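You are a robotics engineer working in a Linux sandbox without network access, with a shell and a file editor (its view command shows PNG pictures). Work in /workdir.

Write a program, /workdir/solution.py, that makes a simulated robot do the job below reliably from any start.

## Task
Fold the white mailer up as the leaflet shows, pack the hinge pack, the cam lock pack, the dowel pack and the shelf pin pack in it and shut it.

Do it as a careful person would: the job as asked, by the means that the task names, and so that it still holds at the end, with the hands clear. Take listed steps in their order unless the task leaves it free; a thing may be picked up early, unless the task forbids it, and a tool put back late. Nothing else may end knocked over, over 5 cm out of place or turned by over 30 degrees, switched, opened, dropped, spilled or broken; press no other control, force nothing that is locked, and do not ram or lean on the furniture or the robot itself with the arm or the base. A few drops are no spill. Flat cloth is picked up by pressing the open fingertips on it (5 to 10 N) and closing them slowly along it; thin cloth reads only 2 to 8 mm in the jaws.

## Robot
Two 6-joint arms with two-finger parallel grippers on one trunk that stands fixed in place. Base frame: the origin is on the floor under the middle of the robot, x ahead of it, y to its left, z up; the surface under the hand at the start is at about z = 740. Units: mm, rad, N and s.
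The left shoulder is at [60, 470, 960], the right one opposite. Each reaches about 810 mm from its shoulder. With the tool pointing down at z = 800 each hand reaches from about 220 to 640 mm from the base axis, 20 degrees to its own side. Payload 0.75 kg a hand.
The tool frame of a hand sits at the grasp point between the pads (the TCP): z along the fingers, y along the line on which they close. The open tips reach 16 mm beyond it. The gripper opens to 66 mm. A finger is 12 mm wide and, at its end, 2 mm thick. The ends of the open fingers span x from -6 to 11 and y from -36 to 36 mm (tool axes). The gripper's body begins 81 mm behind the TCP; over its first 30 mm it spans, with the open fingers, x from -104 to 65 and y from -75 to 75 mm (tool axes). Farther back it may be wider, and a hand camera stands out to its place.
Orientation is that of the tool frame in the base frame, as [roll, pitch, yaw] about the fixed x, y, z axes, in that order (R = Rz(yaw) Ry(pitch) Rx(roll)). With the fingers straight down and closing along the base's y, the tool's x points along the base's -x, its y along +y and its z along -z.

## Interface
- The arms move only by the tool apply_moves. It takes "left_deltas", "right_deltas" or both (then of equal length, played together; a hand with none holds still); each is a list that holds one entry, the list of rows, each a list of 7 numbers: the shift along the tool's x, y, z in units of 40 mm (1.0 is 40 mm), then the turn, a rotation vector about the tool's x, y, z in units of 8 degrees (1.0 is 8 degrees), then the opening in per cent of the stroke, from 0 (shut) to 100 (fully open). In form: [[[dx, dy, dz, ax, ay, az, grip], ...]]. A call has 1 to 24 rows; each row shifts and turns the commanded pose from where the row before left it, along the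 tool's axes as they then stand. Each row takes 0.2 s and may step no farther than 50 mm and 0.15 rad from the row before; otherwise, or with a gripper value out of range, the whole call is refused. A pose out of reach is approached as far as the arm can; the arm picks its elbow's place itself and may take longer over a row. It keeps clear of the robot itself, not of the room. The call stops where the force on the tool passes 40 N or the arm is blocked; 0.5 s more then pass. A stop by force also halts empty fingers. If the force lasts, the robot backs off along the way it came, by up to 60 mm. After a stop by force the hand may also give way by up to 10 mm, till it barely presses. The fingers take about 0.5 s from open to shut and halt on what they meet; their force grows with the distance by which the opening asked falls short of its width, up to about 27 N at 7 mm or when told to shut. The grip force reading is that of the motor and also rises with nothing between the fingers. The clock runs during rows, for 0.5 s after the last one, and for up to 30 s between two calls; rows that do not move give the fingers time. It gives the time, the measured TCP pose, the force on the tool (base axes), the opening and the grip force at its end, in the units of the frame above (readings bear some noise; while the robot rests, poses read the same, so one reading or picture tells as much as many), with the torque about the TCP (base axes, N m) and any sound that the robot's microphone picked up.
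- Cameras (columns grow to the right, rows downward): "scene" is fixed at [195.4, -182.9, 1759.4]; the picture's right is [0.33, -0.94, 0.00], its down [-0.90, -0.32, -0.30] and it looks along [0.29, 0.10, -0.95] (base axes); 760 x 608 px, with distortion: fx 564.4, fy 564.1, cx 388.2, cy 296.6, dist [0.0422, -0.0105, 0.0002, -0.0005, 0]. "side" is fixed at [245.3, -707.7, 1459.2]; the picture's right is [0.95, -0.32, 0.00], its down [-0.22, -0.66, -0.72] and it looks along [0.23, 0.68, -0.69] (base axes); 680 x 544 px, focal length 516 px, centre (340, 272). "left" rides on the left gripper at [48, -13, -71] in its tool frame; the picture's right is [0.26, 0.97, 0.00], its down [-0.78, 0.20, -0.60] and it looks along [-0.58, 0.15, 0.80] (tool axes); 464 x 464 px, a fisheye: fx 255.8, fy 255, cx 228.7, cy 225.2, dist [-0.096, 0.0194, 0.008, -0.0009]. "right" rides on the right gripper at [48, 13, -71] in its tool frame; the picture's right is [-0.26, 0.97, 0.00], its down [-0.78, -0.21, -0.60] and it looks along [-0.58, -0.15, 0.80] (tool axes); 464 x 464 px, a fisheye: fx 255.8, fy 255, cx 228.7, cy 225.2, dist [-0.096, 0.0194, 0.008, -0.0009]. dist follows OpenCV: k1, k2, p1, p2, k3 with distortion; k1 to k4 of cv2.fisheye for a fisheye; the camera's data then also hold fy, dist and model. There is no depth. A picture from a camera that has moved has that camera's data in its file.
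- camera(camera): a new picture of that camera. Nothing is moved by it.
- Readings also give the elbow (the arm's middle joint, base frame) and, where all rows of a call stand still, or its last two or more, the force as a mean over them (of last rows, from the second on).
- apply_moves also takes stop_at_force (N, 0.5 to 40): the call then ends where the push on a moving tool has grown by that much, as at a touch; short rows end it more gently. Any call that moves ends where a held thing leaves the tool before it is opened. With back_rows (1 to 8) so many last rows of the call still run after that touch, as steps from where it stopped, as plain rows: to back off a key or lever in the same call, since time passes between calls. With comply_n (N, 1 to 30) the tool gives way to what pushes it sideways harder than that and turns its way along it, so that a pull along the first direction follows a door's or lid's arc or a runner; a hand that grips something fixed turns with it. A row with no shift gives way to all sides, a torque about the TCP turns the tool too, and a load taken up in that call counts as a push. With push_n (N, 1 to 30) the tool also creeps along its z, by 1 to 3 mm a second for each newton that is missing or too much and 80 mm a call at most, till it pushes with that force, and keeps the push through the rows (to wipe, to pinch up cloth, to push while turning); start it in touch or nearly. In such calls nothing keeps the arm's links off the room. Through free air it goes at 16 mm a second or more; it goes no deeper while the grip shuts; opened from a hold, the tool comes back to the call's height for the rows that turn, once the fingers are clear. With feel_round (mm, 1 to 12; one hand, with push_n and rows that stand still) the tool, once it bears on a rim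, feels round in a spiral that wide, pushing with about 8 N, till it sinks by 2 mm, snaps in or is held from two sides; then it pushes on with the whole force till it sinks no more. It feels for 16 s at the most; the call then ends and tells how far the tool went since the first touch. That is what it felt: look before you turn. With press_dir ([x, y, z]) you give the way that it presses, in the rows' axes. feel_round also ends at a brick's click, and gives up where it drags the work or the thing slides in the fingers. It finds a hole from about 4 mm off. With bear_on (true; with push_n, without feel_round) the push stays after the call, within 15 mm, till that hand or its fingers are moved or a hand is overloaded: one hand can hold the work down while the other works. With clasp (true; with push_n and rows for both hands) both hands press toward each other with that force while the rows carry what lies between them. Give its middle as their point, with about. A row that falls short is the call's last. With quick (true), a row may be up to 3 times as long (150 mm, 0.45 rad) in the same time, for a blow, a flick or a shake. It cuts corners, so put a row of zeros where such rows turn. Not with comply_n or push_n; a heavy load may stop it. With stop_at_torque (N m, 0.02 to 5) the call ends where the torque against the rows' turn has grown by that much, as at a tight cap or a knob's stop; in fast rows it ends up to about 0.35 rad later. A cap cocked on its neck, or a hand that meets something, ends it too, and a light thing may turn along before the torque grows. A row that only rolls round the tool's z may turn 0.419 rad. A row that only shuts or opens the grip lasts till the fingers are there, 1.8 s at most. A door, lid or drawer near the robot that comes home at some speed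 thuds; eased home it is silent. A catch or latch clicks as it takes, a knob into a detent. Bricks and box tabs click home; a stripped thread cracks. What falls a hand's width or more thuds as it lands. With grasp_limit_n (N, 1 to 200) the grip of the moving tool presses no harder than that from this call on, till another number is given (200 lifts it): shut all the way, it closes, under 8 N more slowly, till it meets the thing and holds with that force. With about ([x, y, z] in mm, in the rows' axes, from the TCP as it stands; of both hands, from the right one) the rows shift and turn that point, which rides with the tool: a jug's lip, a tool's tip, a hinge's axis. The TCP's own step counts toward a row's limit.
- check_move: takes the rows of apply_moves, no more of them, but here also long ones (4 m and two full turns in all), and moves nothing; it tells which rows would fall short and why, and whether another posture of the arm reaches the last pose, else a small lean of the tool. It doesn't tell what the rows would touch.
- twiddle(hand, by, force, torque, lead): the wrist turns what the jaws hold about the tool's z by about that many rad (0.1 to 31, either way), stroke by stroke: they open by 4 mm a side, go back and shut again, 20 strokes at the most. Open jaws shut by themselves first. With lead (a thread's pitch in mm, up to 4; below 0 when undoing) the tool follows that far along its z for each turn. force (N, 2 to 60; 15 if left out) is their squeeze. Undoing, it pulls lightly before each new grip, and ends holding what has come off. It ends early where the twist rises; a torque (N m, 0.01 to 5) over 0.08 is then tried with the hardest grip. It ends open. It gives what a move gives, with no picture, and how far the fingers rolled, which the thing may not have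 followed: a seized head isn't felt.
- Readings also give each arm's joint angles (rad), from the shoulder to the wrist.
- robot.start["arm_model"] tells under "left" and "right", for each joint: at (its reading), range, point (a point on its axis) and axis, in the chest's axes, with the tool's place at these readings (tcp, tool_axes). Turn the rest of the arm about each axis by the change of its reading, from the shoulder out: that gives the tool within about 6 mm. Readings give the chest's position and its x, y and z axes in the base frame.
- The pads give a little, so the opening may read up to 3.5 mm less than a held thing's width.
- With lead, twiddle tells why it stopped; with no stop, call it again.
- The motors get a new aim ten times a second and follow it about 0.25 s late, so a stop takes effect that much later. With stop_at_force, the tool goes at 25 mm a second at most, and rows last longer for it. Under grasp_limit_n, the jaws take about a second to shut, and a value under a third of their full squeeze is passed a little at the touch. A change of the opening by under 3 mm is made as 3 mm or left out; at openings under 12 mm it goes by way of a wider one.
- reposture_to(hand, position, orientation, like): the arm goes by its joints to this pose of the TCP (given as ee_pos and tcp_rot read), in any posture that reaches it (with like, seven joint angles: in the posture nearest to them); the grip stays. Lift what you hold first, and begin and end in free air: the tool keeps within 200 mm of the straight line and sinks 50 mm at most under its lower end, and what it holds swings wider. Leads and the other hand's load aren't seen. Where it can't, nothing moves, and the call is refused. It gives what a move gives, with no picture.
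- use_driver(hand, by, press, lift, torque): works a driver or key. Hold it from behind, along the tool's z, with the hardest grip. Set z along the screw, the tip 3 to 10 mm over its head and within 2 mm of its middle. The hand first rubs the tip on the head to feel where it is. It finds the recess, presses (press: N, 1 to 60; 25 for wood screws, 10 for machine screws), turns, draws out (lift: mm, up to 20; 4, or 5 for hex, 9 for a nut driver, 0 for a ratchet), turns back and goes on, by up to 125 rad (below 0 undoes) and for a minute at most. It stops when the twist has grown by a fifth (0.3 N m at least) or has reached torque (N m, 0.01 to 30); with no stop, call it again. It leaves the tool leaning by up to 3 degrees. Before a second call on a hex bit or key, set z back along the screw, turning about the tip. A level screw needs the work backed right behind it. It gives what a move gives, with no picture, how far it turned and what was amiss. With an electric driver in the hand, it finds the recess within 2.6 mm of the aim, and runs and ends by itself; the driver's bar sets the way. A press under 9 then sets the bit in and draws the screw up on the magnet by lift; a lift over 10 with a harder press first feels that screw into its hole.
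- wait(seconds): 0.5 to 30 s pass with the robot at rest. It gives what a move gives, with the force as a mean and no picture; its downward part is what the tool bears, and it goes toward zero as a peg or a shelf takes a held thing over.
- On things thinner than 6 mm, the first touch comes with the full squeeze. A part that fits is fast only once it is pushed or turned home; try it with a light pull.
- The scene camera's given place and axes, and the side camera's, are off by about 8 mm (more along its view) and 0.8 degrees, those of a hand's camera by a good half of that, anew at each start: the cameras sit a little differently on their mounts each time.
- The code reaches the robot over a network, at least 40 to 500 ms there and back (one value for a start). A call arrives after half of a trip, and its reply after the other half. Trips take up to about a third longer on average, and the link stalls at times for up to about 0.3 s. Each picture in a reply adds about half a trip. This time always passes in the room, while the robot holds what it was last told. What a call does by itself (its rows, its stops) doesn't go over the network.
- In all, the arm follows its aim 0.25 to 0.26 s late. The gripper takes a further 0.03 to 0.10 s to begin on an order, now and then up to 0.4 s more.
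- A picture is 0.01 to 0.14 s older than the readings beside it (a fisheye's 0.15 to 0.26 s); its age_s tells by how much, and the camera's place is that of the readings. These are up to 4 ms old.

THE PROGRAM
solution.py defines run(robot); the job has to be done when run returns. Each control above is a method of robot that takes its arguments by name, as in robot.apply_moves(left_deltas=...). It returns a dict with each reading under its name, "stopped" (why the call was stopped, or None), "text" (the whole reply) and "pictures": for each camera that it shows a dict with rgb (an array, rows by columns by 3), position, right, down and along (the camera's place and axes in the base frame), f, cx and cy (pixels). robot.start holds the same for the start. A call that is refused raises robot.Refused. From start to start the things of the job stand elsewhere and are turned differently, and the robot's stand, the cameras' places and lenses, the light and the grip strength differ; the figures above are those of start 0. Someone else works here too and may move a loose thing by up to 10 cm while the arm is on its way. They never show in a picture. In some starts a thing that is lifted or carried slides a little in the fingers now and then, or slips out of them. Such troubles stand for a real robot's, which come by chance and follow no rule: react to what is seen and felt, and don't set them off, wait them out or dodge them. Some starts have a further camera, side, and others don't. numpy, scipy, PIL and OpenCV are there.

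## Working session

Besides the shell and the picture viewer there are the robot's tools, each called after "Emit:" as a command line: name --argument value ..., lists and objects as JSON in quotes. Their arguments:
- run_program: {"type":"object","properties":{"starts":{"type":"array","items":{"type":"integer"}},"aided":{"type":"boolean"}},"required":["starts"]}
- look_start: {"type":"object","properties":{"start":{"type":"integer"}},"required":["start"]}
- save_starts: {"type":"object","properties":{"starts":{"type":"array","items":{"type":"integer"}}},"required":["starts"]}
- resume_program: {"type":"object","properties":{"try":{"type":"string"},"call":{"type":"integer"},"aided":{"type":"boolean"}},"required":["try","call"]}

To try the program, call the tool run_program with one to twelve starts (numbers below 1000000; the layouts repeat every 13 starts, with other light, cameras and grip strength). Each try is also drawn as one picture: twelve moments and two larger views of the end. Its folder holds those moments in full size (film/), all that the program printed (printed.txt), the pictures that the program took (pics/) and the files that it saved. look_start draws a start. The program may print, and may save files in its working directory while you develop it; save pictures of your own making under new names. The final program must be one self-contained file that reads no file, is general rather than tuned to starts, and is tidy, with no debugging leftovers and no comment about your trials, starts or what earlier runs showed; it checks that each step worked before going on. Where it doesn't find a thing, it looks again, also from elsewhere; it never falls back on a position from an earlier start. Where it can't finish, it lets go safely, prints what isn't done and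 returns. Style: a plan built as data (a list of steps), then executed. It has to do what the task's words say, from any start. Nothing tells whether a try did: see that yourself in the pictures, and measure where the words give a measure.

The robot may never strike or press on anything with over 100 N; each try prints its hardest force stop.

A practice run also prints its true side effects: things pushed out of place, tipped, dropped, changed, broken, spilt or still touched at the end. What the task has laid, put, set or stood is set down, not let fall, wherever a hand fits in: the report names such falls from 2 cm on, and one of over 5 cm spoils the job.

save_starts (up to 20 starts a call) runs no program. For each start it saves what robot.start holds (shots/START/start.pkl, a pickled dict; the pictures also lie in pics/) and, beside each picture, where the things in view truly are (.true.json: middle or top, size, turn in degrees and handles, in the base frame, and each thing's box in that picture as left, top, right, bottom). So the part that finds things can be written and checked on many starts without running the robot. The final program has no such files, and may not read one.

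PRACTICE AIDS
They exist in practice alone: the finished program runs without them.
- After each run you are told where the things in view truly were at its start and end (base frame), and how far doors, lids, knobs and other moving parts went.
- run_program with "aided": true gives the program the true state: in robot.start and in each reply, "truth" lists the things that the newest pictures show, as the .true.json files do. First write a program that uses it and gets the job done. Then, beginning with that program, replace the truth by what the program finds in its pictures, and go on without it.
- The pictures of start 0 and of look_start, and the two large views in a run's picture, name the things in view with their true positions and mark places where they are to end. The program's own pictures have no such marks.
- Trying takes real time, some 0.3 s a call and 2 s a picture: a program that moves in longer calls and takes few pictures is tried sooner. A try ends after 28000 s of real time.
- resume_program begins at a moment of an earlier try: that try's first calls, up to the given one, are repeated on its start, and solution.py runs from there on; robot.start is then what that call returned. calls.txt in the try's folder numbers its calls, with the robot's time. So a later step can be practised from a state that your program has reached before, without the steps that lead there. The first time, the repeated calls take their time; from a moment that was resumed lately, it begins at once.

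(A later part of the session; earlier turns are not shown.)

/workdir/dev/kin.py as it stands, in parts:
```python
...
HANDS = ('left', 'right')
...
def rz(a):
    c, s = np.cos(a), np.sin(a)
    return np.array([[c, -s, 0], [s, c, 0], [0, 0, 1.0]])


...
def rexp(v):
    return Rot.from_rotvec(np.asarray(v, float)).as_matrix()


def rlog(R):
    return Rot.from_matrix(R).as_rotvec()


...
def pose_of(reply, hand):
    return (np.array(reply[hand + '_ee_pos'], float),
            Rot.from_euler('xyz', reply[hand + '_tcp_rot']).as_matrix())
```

Emit:
run_program --starts '[4,9]' --aided true

```text
start 4: the program ran to its end; ended at 191 s after 141 calls; force stops 0; side effects: none; picture: runs/003_start4/film.png
truly, at the start (base frame, mm): white mailer middle [330.0, 42.0, 741.0], turned -86.0 degrees; hinge pack middle [310.0, 368.0, 751.0], turned -146.0 degrees; white mailer inside top [334.0, 42.0, 743.0], turned -86.0 degrees; cam lock pack middle [442.0, 282.0, 749.0], turned 2.0 degrees; dowel pack middle [369.0, -250.0, 749.0], turned 126.0 degrees; shelf pin pack middle [506.0, -282.0, 748.0], turned -17.0 degrees; white mailer right front ear middle [254.0, -83.0, 741.0], turned to -0.0 degrees (shut 90.0, open 0.0); white mailer right outer wall middle [339.0, -86.0, 741.0], turned to -0.0 degrees (shut 90.0, open 0.0); white mailer right wall top middle [341.0, -118.0, 741.0], turned to 0.0 degrees (shut 90.0, open 0.0); white mailer right inner wall middle [343.0, -151.0, 741.0], turned to 0.0 degrees (shut 90.0, open 0.0); white mailer front wall middle [245.0, 36.0, 741.0], turned to 0.0 degrees (shut 90.0, open 0.0); white mailer right back ear middle [423.0, -72.0, 741.0], turned to 0.0 degrees (shut 90.0, open 0.0); white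 mailer back wall middle [416.0, 48.0, 741.0], turned to -0.0 degrees (shut 90.0, open 0.0); white mailer left back ear middle [406.0, 168.0, 741.0], turned to 0.0 degrees (shut 90.0, open 0.0); white mailer left lid wing middle [494.0, 162.0, 741.0], turned to 0.0 degrees (shut 90.0, open 0.0); white mailer left inner wall middle [317.0, 235.0, 741.0], turned to 0.0 degrees (shut 90.0, open 0.0)
truly, at the end (base frame, mm): white mailer middle [330.0, 42.0, 741.0], turned -86.0 degrees; hinge pack middle [310.0, 368.0, 751.0], turned -146.0 degrees; white mailer inside top [334.0, 42.0, 743.0], turned -86.0 degrees; cam lock pack middle [442.0, 282.0, 749.0], turned 2.0 degrees; dowel pack middle [369.0, -250.0, 749.0], turned 126.0 degrees; shelf pin pack middle [506.0, -282.0, 748.0], turned -17.0 degrees; white mailer left inner wall middle [317.0, 235.0, 741.0], turned to 0.0 degrees (shut 90.0, open 0.0); white mailer left wall top middle [319.0, 203.0, 741.0], turned to 0.0 degrees (shut 90.0, open 0.0); white mailer left outer wall middle [321.0, 170.0, 741.0], turned to -0.0 degrees (shut 90.0, open 0.0); white mailer right inner wall middle [343.0, -151.0, 741.0], turned to 0.0 degrees (shut 90.0, open 0.0); white mailer left front ear middle [238.0, 156.0, 741.0], turned to -0.0 degrees (shut 90.0, open 0.0); white mailer left back ear middle [406.0, 168.0, 741.0], turned to 0.0 degrees (shut 90.0, open 0.0); white mailer right wall top middle [341.0, -118.0, 741.0], turned to 0.0 degrees (shut 90.0, open 0.0); white mailer left lid wing middle [494.0, 162.0, 741.0], turned to 0.0 degrees (shut 90.0, open 0.0); white mailer right outer wall middle [339.0, -86.0, 741.0], turned to -0.0 degrees (shut 90.0, open 0.0); white mailer right front ear middle [254.0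, -83.0, 741.0], turned to -0.0 degrees (shut 90.0, open 0.0)
truly, parts that move: white mailer right front ear turns from 90 (shut) to 0 (open) degrees: -0 at the start, -0 to -0 on the way, -0 at the end; white mailer right outer wall turns from 90 (shut) to 0 (open) degrees: -0 at the start, -0 to -0 on the way, -0 at the end; white mailer right wall top turns from 90 (shut) to 0 (open) degrees: 0 at the start, 0 to 0 on the way, 0 at the end; white mailer right inner wall turns from 90 (shut) to 0 (open) degrees: 0 at the start, 0 to 0 on the way, 0 at the end; white mailer front wall turns from 90 (shut) to 0 (open) degrees: 0 at the start, 0 to 0 on the way, 0 at the end; white mailer right back ear turns from 90 (shut) to 0 (open) degrees: 0 at the start, 0 to 0 on the way, 0 at the end; white mailer back wall turns from 90 (shut) to 0 (open) degrees: -0 at the start, -0 to -0 on the way, -0 at the end; white mailer left back ear turns from 90 (shut) to 0 (open) degrees: 0 at the start, 0 to 0 on the way, 0 at the end

start 9: the program ran to its end; ended at 160 s after 141 calls; force stops 0; side effects: none; picture: runs/003_start9/film.png
truly, at the start (base frame, mm): white mailer middle [355.0, 50.0, 741.0], turned -94.0 degrees; hinge pack middle [574.0, 369.0, 751.0], turned -149.0 degrees; white mailer inside top [359.0, 50.0, 743.0], turned -94.0 degrees; cam lock pack middle [477.0, 402.0, 749.0], turned 91.0 degrees; dowel pack middle [315.0, -303.0, 749.0], turned 132.0 degrees; shelf pin pack middle [462.0, -208.0, 748.0], turned 160.0 degrees; white mailer right outer wall middle [346.0, -78.0, 741.0], turned to -0.0 degrees (shut 90.0, open 0.0); white mailer right wall top middle [344.0, -111.0, 741.0], turned to 0.0 degrees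 (shut 90.0, open 0.0); white mailer right inner wall middle [342.0, -143.0, 741.0], turned to 0.0 degrees (shut 90.0, open 0.0); white mailer right front ear middle [262.0, -64.0, 741.0], turned to -0.0 degrees (shut 90.0, open 0.0); white mailer right back ear middle [431.0, -76.0, 741.0], turned to 0.0 degrees (shut 90.0, open 0.0); white mailer left inner wall middle [369.0, 243.0, 741.0], turned to 0.0 degrees (shut 90.0, open 0.0); white mailer left wall top middle [367.0, 210.0, 741.0], turned to 0.0 degrees (shut 90.0, open 0.0); white mailer front wall middle [270.0, 56.0, 741.0], turned to 0.0 degrees (shut 90.0, open 0.0); white mailer back wall middle [441.0, 44.0, 741.0], turned to -0.0 degrees (shut 90.0, open 0.0); white mailer left back ear middle [448.0, 163.0, 741.0], turned to 0.0 degrees (shut 90.0, open 0.0)
truly, at the end (base frame, mm): white mailer middle [355.0, 50.0, 741.0], turned -94.0 degrees; hinge pack middle [574.0, 369.0, 751.0], turned -149.0 degrees; white mailer inside top [359.0, 50.0, 743.0], turned -94.0 degrees; cam lock pack middle [477.0, 402.0, 749.0], turned 91.0 degrees; dowel pack middle [315.0, -303.0, 749.0], turned 132.0 degrees; shelf pin pack middle [462.0, -208.0, 748.0], turned 160.0 degrees; white mailer left inner wall middle [369.0, 243.0, 741.0], turned to 0.0 degrees (shut 90.0, open 0.0); white mailer left wall top middle [367.0, 210.0, 741.0], turned to 0.0 degrees (shut 90.0, open 0.0); white mailer left front ear middle [280.0, 176.0, 741.0], turned to -0.0 degrees (shut 90.0, open 0.0); white mailer left outer wall middle [365.0, 178.0, 741.0], turned to -0.0 degrees (shut 90.0, open 0.0); white mailer right inner wall middle [342.0, -143.0, 741.0], turned to 0.0 degrees (shut 90.0, open 0.0); white mailer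 left back ear middle [448.0, 163.0, 741.0], turned to 0.0 degrees (shut 90.0, open 0.0); white mailer right wall top middle [344.0, -111.0, 741.0], turned to 0.0 degrees (shut 90.0, open 0.0)
truly, parts that move: white mailer right outer wall turns from 90 (shut) to 0 (open) degrees: -0 at the start, -0 to -0 on the way, -0 at the end; white mailer right wall top turns from 90 (shut) to 0 (open) degrees: 0 at the start, 0 to 0 on the way, 0 at the end; white mailer right inner wall turns from 90 (shut) to 0 (open) degrees: 0 at the start, 0 to 0 on the way, 0 at the end; white mailer right front ear turns from 90 (shut) to 0 (open) degrees: -0 at the start, -0 to -0 on the way, -0 at the end; white mailer right back ear turns from 90 (shut) to 0 (open) degrees: 0 at the start, 0 to 0 on the way, 0 at the end; white mailer left inner wall turns from 90 (shut) to 0 (open) degrees: 0 at the start, 0 to 0 on the way, 0 at the end; white mailer left wall top turns from 90 (shut) to 0 (open) degrees: 0 at the start, 0 to 0 on the way, 0 at the end; white mailer front wall turns from 90 (shut) to 0 (open) degrees: 0 at the start, 0 to 0 on the way, 0 at the end
```

```bash
cd /workdir; cat > dev/view.py <<'E'
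import cv2, numpy as np, pickle, sys
def sheet(ims,cols,path,w=None,labels=None):
    out=[]
    for i,im in enumerate(ims):
        im=np.ascontiguousarray(im[...,::-1])
        if w: im=cv2.resize(im,(w,int(im.shape[0]*w/im.shape[1])),interpolation=cv2.INTER_AREA if w<im.shape[1] else cv2.INTER_CUBIC)
        cv2.putText(im,str(labels[i] if labels else i),(5,18),0,0.55,(0,255,255),2); out.append(im)
    H=max(o.shape[0] for o in out); W=max(o.shape[1] for o in out)
    out=[cv2.copyMakeBorder(o,0,H-o.shape[0],0,W-o.shape[1],0) for o in out]
    while len(out)%cols: out.append(np.zeros_like(out[0]))
    cv2.imwrite(path,np.vstack([np.hstack(out[i:i+cols]) for i in range(0,len(out),cols)]))
E
python3 - <<'E'
import sys; sys.path.insert(0,'dev')
from view import *
d=pickle.load(open('runs/003_start4/data.pkl','rb'))
P=[p for p in d['pics'] if p['cam'] in('left','right')]
sheet([p['pic']['rgb'] for p in P[:6]+P[22:28]],4,'tmp/a.png')
names={}
for r in ('4','9'):
  for p in pickle.load(open(f'runs/003_start{r}/data.pkl','rb'))['pics']:
    for t in p['truth']:
        if r=='4': names[t['name']]=t
from kin import *
M=names['white mailer']; R=rz(np.radians(-86)); c=np.array(M['centre'])
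for n,t in sorted(names.items()):
    if 'moves' in t: print(n,np.round(R.T@(t['centre']-c),1),'piv',np.round(R.T@(t['pivot']-c),1),[np.round(R.T@(h-c),1) for h in np.array(t.get('handles',[]))],t['shut_open'])
E
```

```text
white mailer back wall [ 0.  86.2  0. ] piv [-0.  57.1  0. ] [] [90.0, 0.0]
white mailer front wall [  0.1 -85.2   0. ] piv [  0.1 -56.1   0. ] [] [90.0, 0.0]
white mailer left back ear [-120.4   84.6    0. ] piv [-95.2  86.9   0. ] [array([-139.7,   80.9,    0. ])] [90.0, 0.0]
white mailer left front ear [-120.1  -83.8    0. ] piv [-95.3 -86.6   0. ] [array([-140. ,  -80.4,    0. ])] [90.0, 0.0]
white mailer left inner wall [-193.4    0.5    0. ] piv [-164.4    0.5    0. ] [array([-214.5,    1. ,    0. ])] [90.0, 0.0]
white mailer left lid wing [-108.3  172.     0. ] piv [-87.4 169.5   0. ] [array([-128.5,  183.4,    0. ])] [90.0, 0.0]
white mailer left outer wall [-128.3   -0.     0. ] piv [-98.2  -0.1   0. ] [] [90.0, 0.0]
white mailer left wall top [-161.4    0.3    0. ] piv [-157.4   -0.     0. ] [] [90.0, 0.0]
white mailer lid [-1.000e-01  1.704e+02  0.000e+00] piv [  0.  115.3   0. ] [] [90.0, 0.0]
white mailer right back ear [120.2  84.8   0. ] piv [95.3 86.6  0. ] [array([139. ,  80.5,   0. ])] [90.0, 0.0]
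white mailer right front ear [119.4 -84.5   0. ] piv [ 94.2 -86.8   0. ] [array([138.7, -80.9,   0. ])] [90.0, 0.0]
white mailer right inner wall [193.4  -0.5   0. ] piv [164.4  -0.5   0. ] [array([214.5,   0. ,   0. ])] [90.0, 0.0]
white mailer right lid wing [109.3 171.8   0. ] piv [ 87.  169.3   0. ] [array([129.1, 183.4,   0. ])] [90.0, 0.0]
white mailer right outer wall [128.3   0.    0. ] piv [98.2  0.1  0. ] [] [90.0, 0.0]
white mailer right wall top [160.4  -0.2   0. ] piv [157.4   0.    0. ] [] [90.0, 0.0]
white mailer tuck flap [  0.6 251.6   0. ] piv [ -0.3 225.6   0. ] [array([-2.000e-01,  2.697e+02,  0.000e+00])] [90.0, 0.0]
```

View /workdir/tmp/a.png

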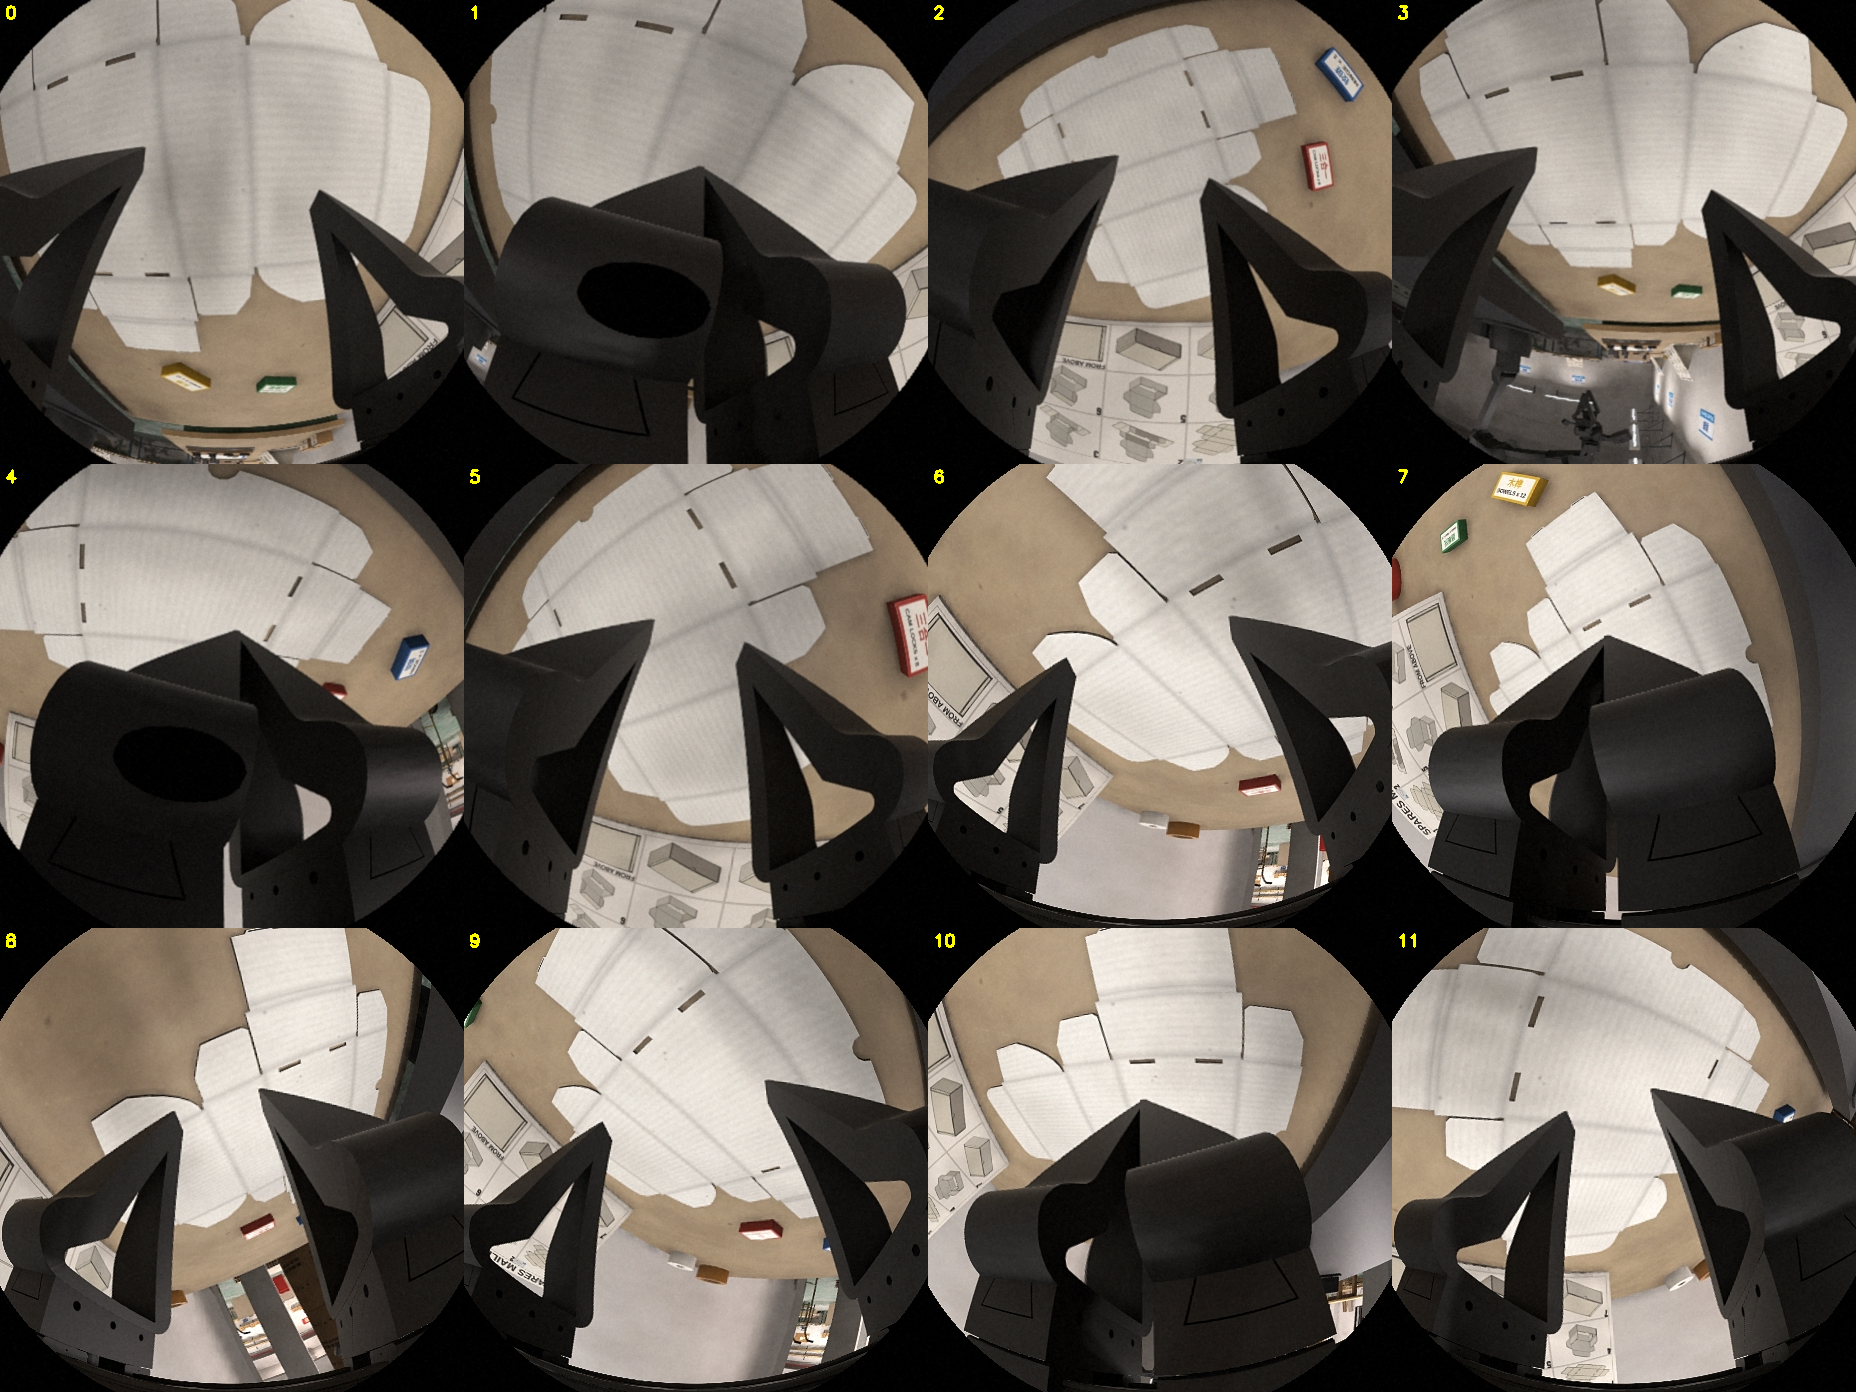

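```bash
cd /workdir; cat > dev/cam.py <<'E'
import cv2


class View:
    """A picture with the pose and lens of its camera."""

    def __init__(self, picture, pose=None):
        self.rgb = picture['rgb']
        self.focal = np.array([picture['f'], picture.get('fy', picture['f'])], float)
        self.centre = np.array([picture['cx'], picture['cy']], float)
        self.fisheye = picture.get('model') == 'fisheye'
        self.dist = np.array(picture.get('dist', np.zeros(5)), float)
        if pose is None:
            u, _, vt = np.linalg.svd(np.column_stack([picture['right'], picture['down'], picture['along']]))
            pose = np.array(picture['position'], float), u @ vt
        self.p, self.R = pose

    def project(self, points, pose=None):
        p, R = pose or (self.p, self.R)
        c = (np.asarray(points, float) - p) @ R
        k = self.dist
        if self.fisheye:
            r = np.maximum(np.hypot(c[..., 0], c[..., 1]), 1e-9)
            t = np.minimum(np.arctan2(r, c[..., 2]), 1.6)
            t2 = t * t
            xy = c[..., :2] * (t * (1 + t2 * (k[0] + t2 * (k[1] + t2 * (k[2] + t2 * k[3])))) / r)[..., None]
        else:
            x, y = c[..., 0] / c[..., 2], c[..., 1] / c[..., 2]
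            r2 = x * x + y * y
            g = 1 + r2 * (k[0] + r2 * (k[1] + r2 * k[4]))
            xy = np.stack([x * g + 2 * k[2] * x * y + k[3] * (r2 + 2 * x * x),
                           y * g + k[2] * (r2 + 2 * y * y) + 2 * k[3] * x * y], -1)
        return xy * self.focal + self.centre

    def rays(self, pixels):
        xy = ((np.asarray(pixels, float) - self.centre) / self.focal).reshape(-1, 1, 2)
        if self.fisheye:
            xy = cv2.fisheye.undistortPoints(xy, np.eye(3), self.dist)
        else:
            xy = cv2.undistortPoints(xy, np.eye(3), self.dist)
        d = np.column_stack([xy.reshape(-1, 2), np.ones(len(xy))]) @ self.R.T
        return d / np.linalg.norm(d, axis=1, keepdims=True)

    def on_plane(self, pixels, z):
        d = self.rays(pixels)
        return self.p + d * ((z - self.p[2]) / d[:, 2:])

    def sample(self, points, image=None):
        uv = self.project(points).astype(np.float32)
        return cv2.remap(self.rgb if image is None else image, uv[..., 0], uv[..., 1], cv2.INTER_LINEAR)
E
cat > dev/base.py <<'E'
import sys,pickle,glob,json
sys.path.insert(0,'/workdir/dev')
for f in ('kin','cam','view'): exec(open(f'/workdir/dev/{f}.py').read())
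np.set_printoptions(suppress=True,precision=2,linewidth=170)
E
python3 - <<'E'
exec(open('dev/base.py').read())
d=pickle.load(open('runs/003_start4/data.pkl','rb'))
v=View(d['pics'][0]['pic'])
xs=np.arange(-250,250,1/3.);ys=np.arange(300,-135,-1/3.)
X,Y=np.meshgrid(xs,ys); P=np.stack([X,Y,0*X],-1)@rz(np.radians(-86)).T+[330,42,742.5]
uv=v.project(P).astype('f4'); im=cv2.remap(v.rgb,uv[...,0],uv[...,1],cv2.INTER_CUBIC)[...,::-1].copy()
for x in range(-250,251,50): cv2.line(im,(3*(x+250),0),(3*(x+250),2000),(255,0,0),1); cv2.putText(im,str(x),(3*(x+250),15),0,.5,(255,0,0))
for y in range(-100,301,50): cv2.line(im,(0,3*(300-y)),(2000,3*(300-y)),(255,0,0),1); cv2.putText(im,str(y),(0,3*(300-y)),0,.5,(255,0,0))
cv2.imwrite('tmp/a.png',im)
E
```

```text
(no output)
```

View /workdir/tmp/a.png

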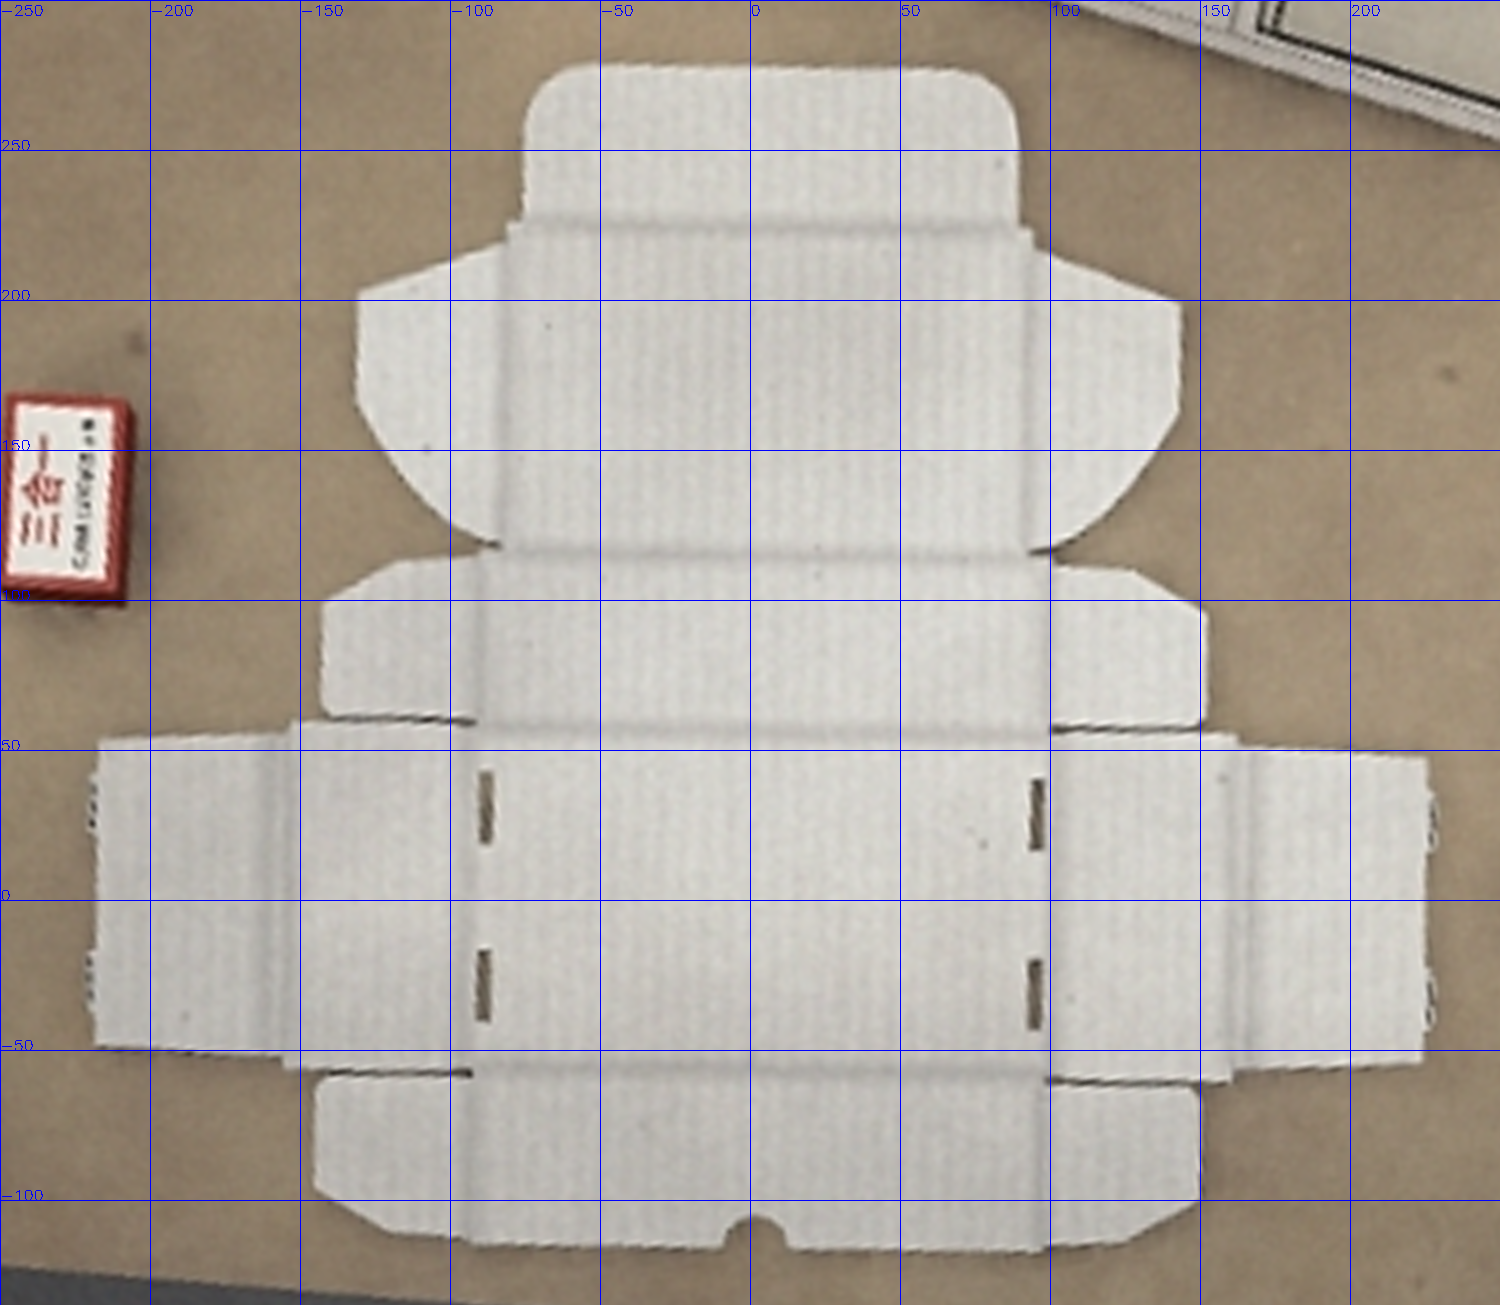

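```bash
cd /workdir; cat > dev/fit0.py <<'E'
from scipy.optimize import least_squares
HALF=np.array([(0,-104.5),(5.5,-106),(9.3,-110),(10.5,-115),(95,-115),(95,-113.5),(122,-111),(147,-97.5),(147,-62),(144,-59.5),
 (147,-57.5),(157.5,-57.5),(157.5,-54),(221,-50.5),(221,50.5),(157.5,54),(157.5,57.5),(147,57.5),(144,59.5),(147,62),(147,97.5),(122,111),(97,113.5),
 (97,119),(108,125),(122,141),(137,166),(137,201),(88,218.5),(88,225),(82.5,225),(82.5,255),(80,266),(71,274.5),(60,277),(0,277)],float)
SLOTS=[(91,30),(91,-30)]; SW,SL=2.3,11.7
def outline(half=HALF,step=4.,slot=None):
    P=[];N=[];I=[]
    def seg(a,b,i):
        L=np.linalg.norm(b-a)
        if L<5: return
        n=max(1,int((L-3)/step)); t=(b-a)/L
        for u in np.linspace(0,1,n+2)[1:-1] if n>1 else [.5]:
            p=a+t*L*u
            for s in(1,-1): P.append([p[0]*s,p[1],0]); N.append([t[1]*s,-t[0],0]); I.append((i,u))
    for i in range(len(half)-1): seg(half[i],half[i+1],i)
    for cx,cy in SLOTS:
        q=np.array([(cx-SW,cy-SL),(cx-SW,cy+SL),(cx+SW,cy+SL),(cx+SW,cy-SL),(cx-SW,cy-SL)])
        for i in range(4): seg(q[i],q[i+1],100+i)
    return np.array(P),np.array(N),np.array(I)
def bil(im,uv):
    sh=uv.shape[:-1]; u=uv.reshape(-1,sh[-1],2).astype('f4')
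    return cv2.remap(im,u[...,0],u[...,1],cv2.INTER_LINEAR,borderMode=cv2.BORDER_CONSTANT).reshape(sh+im.shape[2:])
def prep(v):
    f=v.rgb.astype('f4'); g=cv2.GaussianBlur(f,(0,0),0.7)
    v.gray=g[...,2]*0.6+g[...,1]*0.4
    hi=np.percentile(v.gray,97)
    dark=(cv2.GaussianBlur(f,(0,0),1).max(2)<0.36*hi).astype('u1')
    dark=cv2.morphologyEx(dark,cv2.MORPH_OPEN,np.ones((7,7),'u1'))
    v.ok=1-cv2.dilate(dark,np.ones((7,7),'u1')).astype('f4'); v.hi=hi
def edges(v,P,N,pose,rng):
    uv=v.project(P,pose); T=np.cross([0,0,1.],N)
    t=v.project(P+T*.5,pose)-uv; t/=np.linalg.norm(t,axis=1,keepdims=True)+1e-9
    n=np.column_stack([t[:,1],-t[:,0]]); n*=np.sign(np.sum(n*(v.project(P+N*.5,pose)-uv),1))[:,None]
    s=np.arange(-rng-1,rng+1.01,0.5)
    pts=uv[:,None]+n[:,None]*s[None,:,None]
    prof=sum(bil(v.gray,pts+t[:,None]*k) for k in(-1,0,1))/3; ok=bil(v.ok,pts)
    g=(prof[:,:-2]-prof[:,2:])*(np.minimum(ok[:,:-2],ok[:,2:])>.99)
    k=np.clip(np.argmax(g*(1-0.3*(s[1:-1]/(rng+1))**2),1),1,g.shape[1]-2); i=np.arange(len(P))
    a,b,c=g[i,k-1],g[i,k],g[i,k+1]
    off=s[k+1]+0.25*np.clip((a-c)/np.minimum(a-2*b+c,-1e-6),-2,2)
    good=(b>0.05*v.hi)&(a>0)&(c>0)&(b>=a)&(b>=c)&(ok[:,len(s)//2]>.99)
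    return uv+n*off[:,None],n,good
def moved(pose,x): return pose[0]+x[:3],rexp(x[3:6])@pose[1]
def pnp(v,P,N,pose,coarse=True):
    if coarse:
        best=-1e9; p0=pose
        for st,rg in((2.,4),(0.7,2)):
            ax=np.radians(np.arange(-rg,rg+1)*st); G=np.stack(np.meshgrid(ax,ax,ax),-1).reshape(-1,3)
            Pi,Po=(P-N*st*3)[::2],(P+N*st*3)[::2]; piv=pose[0]+pose[1]@[0,-15,80]
            sc=[];ps=[]
            for w in G:
                Rw=rexp(w); q=(piv+Rw@(pose[0]-piv),Rw@pose[1]); ui,uo=v.project(Pi,q),v.project(Po,q)
                u=np.stack([ui,uo]); I=bil(v.gray,u); o=bil(v.ok,u).min(0)
                sc.append(np.sum(np.clip(I[0]-I[1],-.2*v.hi,.2*v.hi)*o)); ps.append(q)
            pose=ps[int(np.argmax(sc))]
    for rng in(10,7,4,3,2):
        e,n,good=edges(v,P,N,pose,rng)
        f=lambda x:np.sum((v.project(P[good],moved(pose,x))-e[good])*n[good],1)
        r=least_squares(f,np.zeros(6),loss='cauchy',f_scale=rng/5,x_scale=[1,1,1,.005,.005,.005]); pose=moved(pose,r.x)
    return pose,(e,n,good),r.fun
E
cat > tmp/t1.py <<'E'
exec(open('dev/base.py').read()); exec(open('dev/fit0.py').read())
for run,(c,yaw) in (('4',([330,42,742.5],-86)),('9',([355,50,742.5],-94))):
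    d=pickle.load(open(f'runs/003_start{run}/data.pkl','rb'))
    P0,N0,I=outline(); Rm=rz(np.radians(yaw)); P=P0@Rm.T+c; N=N0@Rm.T
    out=[]
    for k,p in enumerate(d['pics']):
        v=View(p['pic']); prep(v)
        pose,E,res=pnp(v,P,N,(v.p,v.R))
        p['pose']=pose; p['E']=E; p['n']=(np.abs(res)<1).sum()
        h=p['cam']; extra=''
        if h in HANDS:
            tp,tR=pose_of(p['r'],h); dR=pose[1]@v.R.T; tip=tp+tR[:,2]*16
            extra=f"tip err {pose[0]+dR@(tip-v.p)-tip} rot(tool) {np.degrees(tR.T@rlog(dR))}"
        if run=='4' or k%4==0: print(k,h,p['n'],len(res),round(np.median(np.abs(res)),2),pose[0]-v.p,np.degrees(rlog(pose[1]@v.R.T)),extra)
    pickle.dump(d,open(f'tmp/cal{run}.pkl','wb'))
E
time python3 tmp/t1.py
```

```text
0 scene 386 388 0.14 [-0.31 -4.63 -6.09] [ 0.18 -0.13  0.82] 
1 side 294 300 0.08 [ 1.55 -5.52 -3.06] [-0.39  0.13  0.24] 
2 left 203 209 0.14 [-4.6  -8.03 -6.9 ] [-0.78 -1.34  2.32] tip err [-0.9  -9.33 -6.4 ] rot(tool) [-1.18 -0.51 -2.48]
3 left 127 131 0.18 [ -2.43 -10.86  -4.51] [-0.03 -0.73  2.66] tip err [  1.32 -10.4   -4.34] rot(tool) [-1.05 -0.47 -2.51]
4 left 274 274 0.09 [ 1.98 -7.68 -8.22] [ 0.47 -0.76  2.42] tip err [ 3.97 -6.06 -8.1 ] rot(tool) [-0.2  -0.79 -2.44]
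5 left 257 260 0.16 [-4.99 -9.68 -2.96] [-0.21 -0.39  2.75] tip err [ -0.87 -10.32  -2.73] rot(tool) [-1.37 -0.   -2.42]
6 left 160 160 0.17 [ 6.08 -3.   -3.78] [-1.19 -0.69  2.14] tip err [ 5.62 -1.87 -3.67] rot(tool) [ 0.61 -0.1  -2.47]
7 left 215 216 0.12 [ 0.87 -9.21 -6.89] [ 0.9  -0.58  2.41] tip err [ 3.41 -7.31 -7.37] rot(tool) [-0.63 -0.76 -2.45]
8 left 334 335 0.16 [ 6.2  -3.83 -3.09] [-1.43 -0.6   2.05] tip err [ 6.17 -2.79 -2.81] rot(tool) [ 0.68 -0.26 -2.47]
9 left 218 219 0.09 [ 3.46 -8.84 -4.15] [ 0.43 -0.02  2.65] tip err [ 6.02 -6.44 -4.54] rot(tool) [-0.88 -0.7  -2.43]
10 scene 388 390 0.14 [ 0.08 -3.56 -5.85] [ 0.14 -0.11  0.81] 
11 left 251 253 0.11 [ 0.01 -8.95 -8.08] [-0.96 -1.44  2.08] tip err [ 2.91 -8.93 -6.73] rot(tool) [-0.56 -0.88 -2.5 ]
12 left 201 201 0.15 [ 5.2  -4.1  -5.81] [-0.5  -0.21  2.39] tip err [ 5.65 -3.01 -5.62] rot(tool) [ 0.59 -0.56 -2.32]
13 left 239 239 0.15 [ 5.16 -7.27 -5.33] [0.04 0.07 2.5 ] tip err [ 6.24 -5.34 -5.4 ] rot(tool) [-0.02 -0.67 -2.41]
14 left 235 236 0.16 [-2.42 -9.99 -6.83] [-0.78 -1.15  2.33] tip err [  1.05 -10.45  -5.88] rot(tool) [-0.93 -0.7  -2.45]
15 left 230 231 0.12 [ -0.49 -10.59  -5.46] [-0.6  -1.04  2.46] tip err [ 2.84 -9.92 -4.37] rot(tool) [-0.85 -0.74 -2.5 ]
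16 left 210 210 0.11 [ 1.98 -7.1  -8.91] [ 0.74 -0.6   2.33] tip err [ 3.53 -5.45 -8.98] rot(tool) [-0.04 -0.68 -2.42]
17 left 243 244 0.15 [-4.42 -8.79 -2.67] [-0.26 -0.09  2.8 ] tip err [-0.2  -8.78 -2.28] rot(tool) [-1.34  0.34 -2.45]
18 left 323 323 0.16 [-1.45 -7.47 -8.85] [-1.37 -1.48  1.82] tip err [ 1.6  -8.8  -7.61] rot(tool) [-0.85 -0.78 -2.46]
19 scene 339 343 0.13 [ 1.96 -0.95 -4.54] [ 0.03 -0.02  0.78] 
20 left 184 184 0.11 [-1.82 -9.56 -5.51] [-0.04 -0.97  2.7 ] tip err [ 2.23 -8.78 -5.17] rot(tool) [-1.25 -0.7  -2.48]
21 left 182 184 0.11 [ -1.19 -10.12  -6.34] [-0.95 -1.02  2.33] tip err [  1.96 -10.35  -5.16] rot(tool) [-0.72 -0.78 -2.5 ]
22 left 266 267 0.12 [ -2.73 -10.18  -5.83] [ 0.15 -1.03  2.58] tip err [ 1.14 -9.83 -5.91] rot(tool) [-1.11 -0.59 -2.48]
23 left 148 152 0.15 [ -2.9  -10.91  -3.73] [ 0.02 -0.55  2.73] tip err [  1.07 -10.55  -3.69] rot(tool) [-1.19 -0.29 -2.5 ]
24 left 262 262 0.11 [ 0.53 -7.64 -8.78] [ 0.58 -1.01  2.34] tip err [ 2.89 -6.3  -8.78] rot(tool) [-0.27 -0.85 -2.46]
25 left 241 242 0.15 [ -4.35 -10.36  -3.86] [-1.03 -0.55  2.52] tip err [ -0.68 -11.2   -2.55] rot(tool) [-1.2  -0.26 -2.49]
26 right 179 180 0.14 [ 1.18 -0.88 -0.33] [-0.54  1.49 -1.21] tip err [ 0.33 -2.66 -2.14] rot(tool) [-0.98  1.34  1.11]
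27 right 194 194 0.14 [ 0.53  1.88 -2.6 ] [-1.23  1.24 -1.18] tip err [-0.84 -0.85 -4.05] rot(tool) [-1.12  1.7   0.54]
28 right 209 212 0.11 [-0.65 -0.09  2.37] [ 0.33  1.9  -0.39] tip err [-2.4   0.37  3.13] rot(tool) [-1.71 -0.5   0.84]
29 right 241 242 0.15 [ 2.36 -1.54 -2.31] [-0.74  0.93 -1.28] tip err [ 2.26 -3.77 -3.88] rot(tool) [-0.31  1.46  0.91]
30 right 196 196 0.14 [-0.29 -2.15 -1.45] [-0.57  1.87 -0.97] tip err [-1.19 -3.11 -2.79] rot(tool) [-1.66  0.49  1.33]
31 right 205 206 0.13 [2.85 0.21 1.04] [ 0.03  1.51 -0.66] tip err [ 1.52 -0.16  0.14] rot(tool) [-0.84  0.76  1.2 ]
32 right 269 270 0.15 [ 2.53 -0.51 -2.13] [-0.69  1.07 -1.05] tip err [ 1.94 -2.46 -3.71] rot(tool) [-0.26  1.37  0.89]
33 right 240 240 0.12 [ 2.8   0.01 -1.77] [-0.54  1.11 -1.06] tip err [ 1.73 -1.87 -3.2 ] rot(tool) [-0.27  1.39  0.81]
34 scene 341 343 0.12 [  2.85 -10.46  -5.12] [0.41 0.01 0.88] 
35 right 249 249 0.15 [ 2.85  0.6  -0.38] [-0.39  1.35 -0.73] tip err [ 1.19 -0.49 -1.5 ] rot(tool) [-0.57  1.19  0.88]
36 right 189 193 0.18 [ 2.35  0.3  -2.03] [-0.54  1.33 -0.85] tip err [ 0.77 -1.3  -3.54] rot(tool) [-0.75  1.42  0.47]
37 right 231 231 0.14 [ 4.78 -1.34 -1.95] [-0.49  0.85 -0.73] tip err [ 3.39 -2.74 -2.65] rot(tool) [0.39 0.99 0.61]
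38 right 240 241 0.13 [1.46 0.38 1.88] [ 0.07  1.76 -0.47] tip err [-0.78  0.52  2.06] rot(tool) [-1.67  0.41  0.61]
39 right 326 327 0.14 [4.59 0.53 1.03] [ 0.07  1.43 -0.44] tip err [2.48 0.47 0.48] rot(tool) [-0.61  1.13  0.78]
40 right 242 243 0.13 [ 5.3  -0.94 -0.89] [-0.34  1.2  -0.67] tip err [ 3.35 -1.94 -1.66] rot(tool) [0.01 1.22 0.72]
41 right 241 241 0.13 [ 4.7   0.34 -1.27] [-0.58  1.07 -0.81] tip err [ 3.07 -1.18 -2.11] rot(tool) [0.2  1.18 0.83]
42 right 242 244 0.16 [-0.88 -0.31  1.03] [ 0.06  1.87 -0.53] tip err [-2.55 -0.32  0.81] rot(tool) [-1.66 -0.05  1.01]
43 scene 358 360 0.14 [-0.13 -7.9  -6.89] [ 0.32 -0.13  0.85] 
44 right 208 208 0.08 [ 6.25 -2.59 -2.3 ] [-0.58  0.65 -0.84] tip err [ 5.26 -4.28 -2.92] rot(tool) [0.7  0.63 0.77]
45 right 230 231 0.12 [-0.92  0.59 -1.38] [-0.4   1.53 -0.81] tip err [-2.68 -0.48 -2.55] rot(tool) [-1.44  0.82  0.63]
46 right 291 292 0.14 [-0.31 -0.01  1.68] [ 0.49  1.92 -0.34] tip err [-2.03  0.52  2.16] rot(tool) [-1.72 -0.44  0.94]
47 right 228 230 0.11 [4.22 0.18 0.17] [-0.07  1.41 -0.72] tip err [ 2.08 -0.24 -0.45] rot(tool) [-0.65  1.17  0.85]
48 right 223 225 0.14 [2.79 0.57 0.97] [-0.03  1.6  -0.72] tip err [1.03 0.21 0.25] rot(tool) [-1.11  0.84  1.07]
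49 right 258 259 0.15 [ 1.12  0.34 -0.71] [-0.29  1.58 -0.86] tip err [-0.58 -0.67 -2.01] rot(tool) [-1.19  1.06  0.88]
0 scene 345 345 0.13 [-4.75 -6.72 11.03] [-0.05 -0.81 -0.18] 
4 left 249 249 0.14 [-6.1  -1.6  -9.29] [-2.74  1.93  6.07] tip err [-7.27 -4.25 -8.97] rot(tool) [ 4.69 -0.96 -5.02]
8 left 244 245 0.19 [-5.59 -7.05 -7.37] [-2.    1.89  8.  ] tip err [-3.22 -8.91 -6.34] rot(tool) [ 4.08 -2.79 -6.86]
12 left 267 267 0.13 [ -8.58  -3.73 -14.87] [-3.99  1.37  7.2 ] tip err [ -8.42  -4.92 -14.55] rot(tool) [ 4.09 -1.71 -7.07]
16 left 177 179 0.14 [ -7.71  -7.04 -10.81] [-3.84  1.43  8.48] tip err [-3.66 -7.47 -8.9 ] rot(tool) [ 2.45 -2.58 -8.73]
20 left 185 185 0.14 [-0.68 -7.73 -6.84] [-4.78  3.75  8.6 ] tip err [ -2.73  -0.96 -10.93] rot(tool) [  1.73   2.02 -10.19]
24 left 180 180 0.15 [-10.68  -2.17 -10.94] [-3.02  1.2   6.34] tip err [-6.54 -6.33 -8.18] rot(tool) [ 1.49 -4.14 -5.61]
28 right 206 212 0.16 [-2.87 -1.63 -2.18] [2.26 0.44 2.43] tip err [-6.53  0.55  0.82] rot(tool) [-1.25 -1.56 -2.69]
32 right 227 228 0.15 [-1.73 -0.67 -2.47] [-0.11  1.24  2.  ] tip err [-4.63  1.27 -3.83] rot(tool) [-1.42  0.4  -1.84]
36 right 256 256 0.14 [-1.91  0.8  -0.63] [0.61 1.55 2.59] tip err [-3.69  4.17 -2.22] rot(tool) [-1.03  1.19 -2.65]
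40 right 184 184 0.15 [-1.78  0.72  0.16] [1.11 1.32 2.41] tip err [-4.01  4.31 -0.78] rot(tool) [-1.34  0.98 -2.46]
44 right 207 207 0.15 [-1.14 -2.36 -2.82] [0.5  2.02 2.43] tip err [-5.83 -0.26 -3.61] rot(tool) [-1.97 -0.45 -2.48]
48 right 228 229 0.15 [-2.87 -1.12 -2.22] [0.8  1.29 2.28] tip err [-6.31  1.6  -2.55] rot(tool) [-1.68 -0.22 -2.14]
real	0m11.656s
user	0m11.533s
sys	0m0.229s
```

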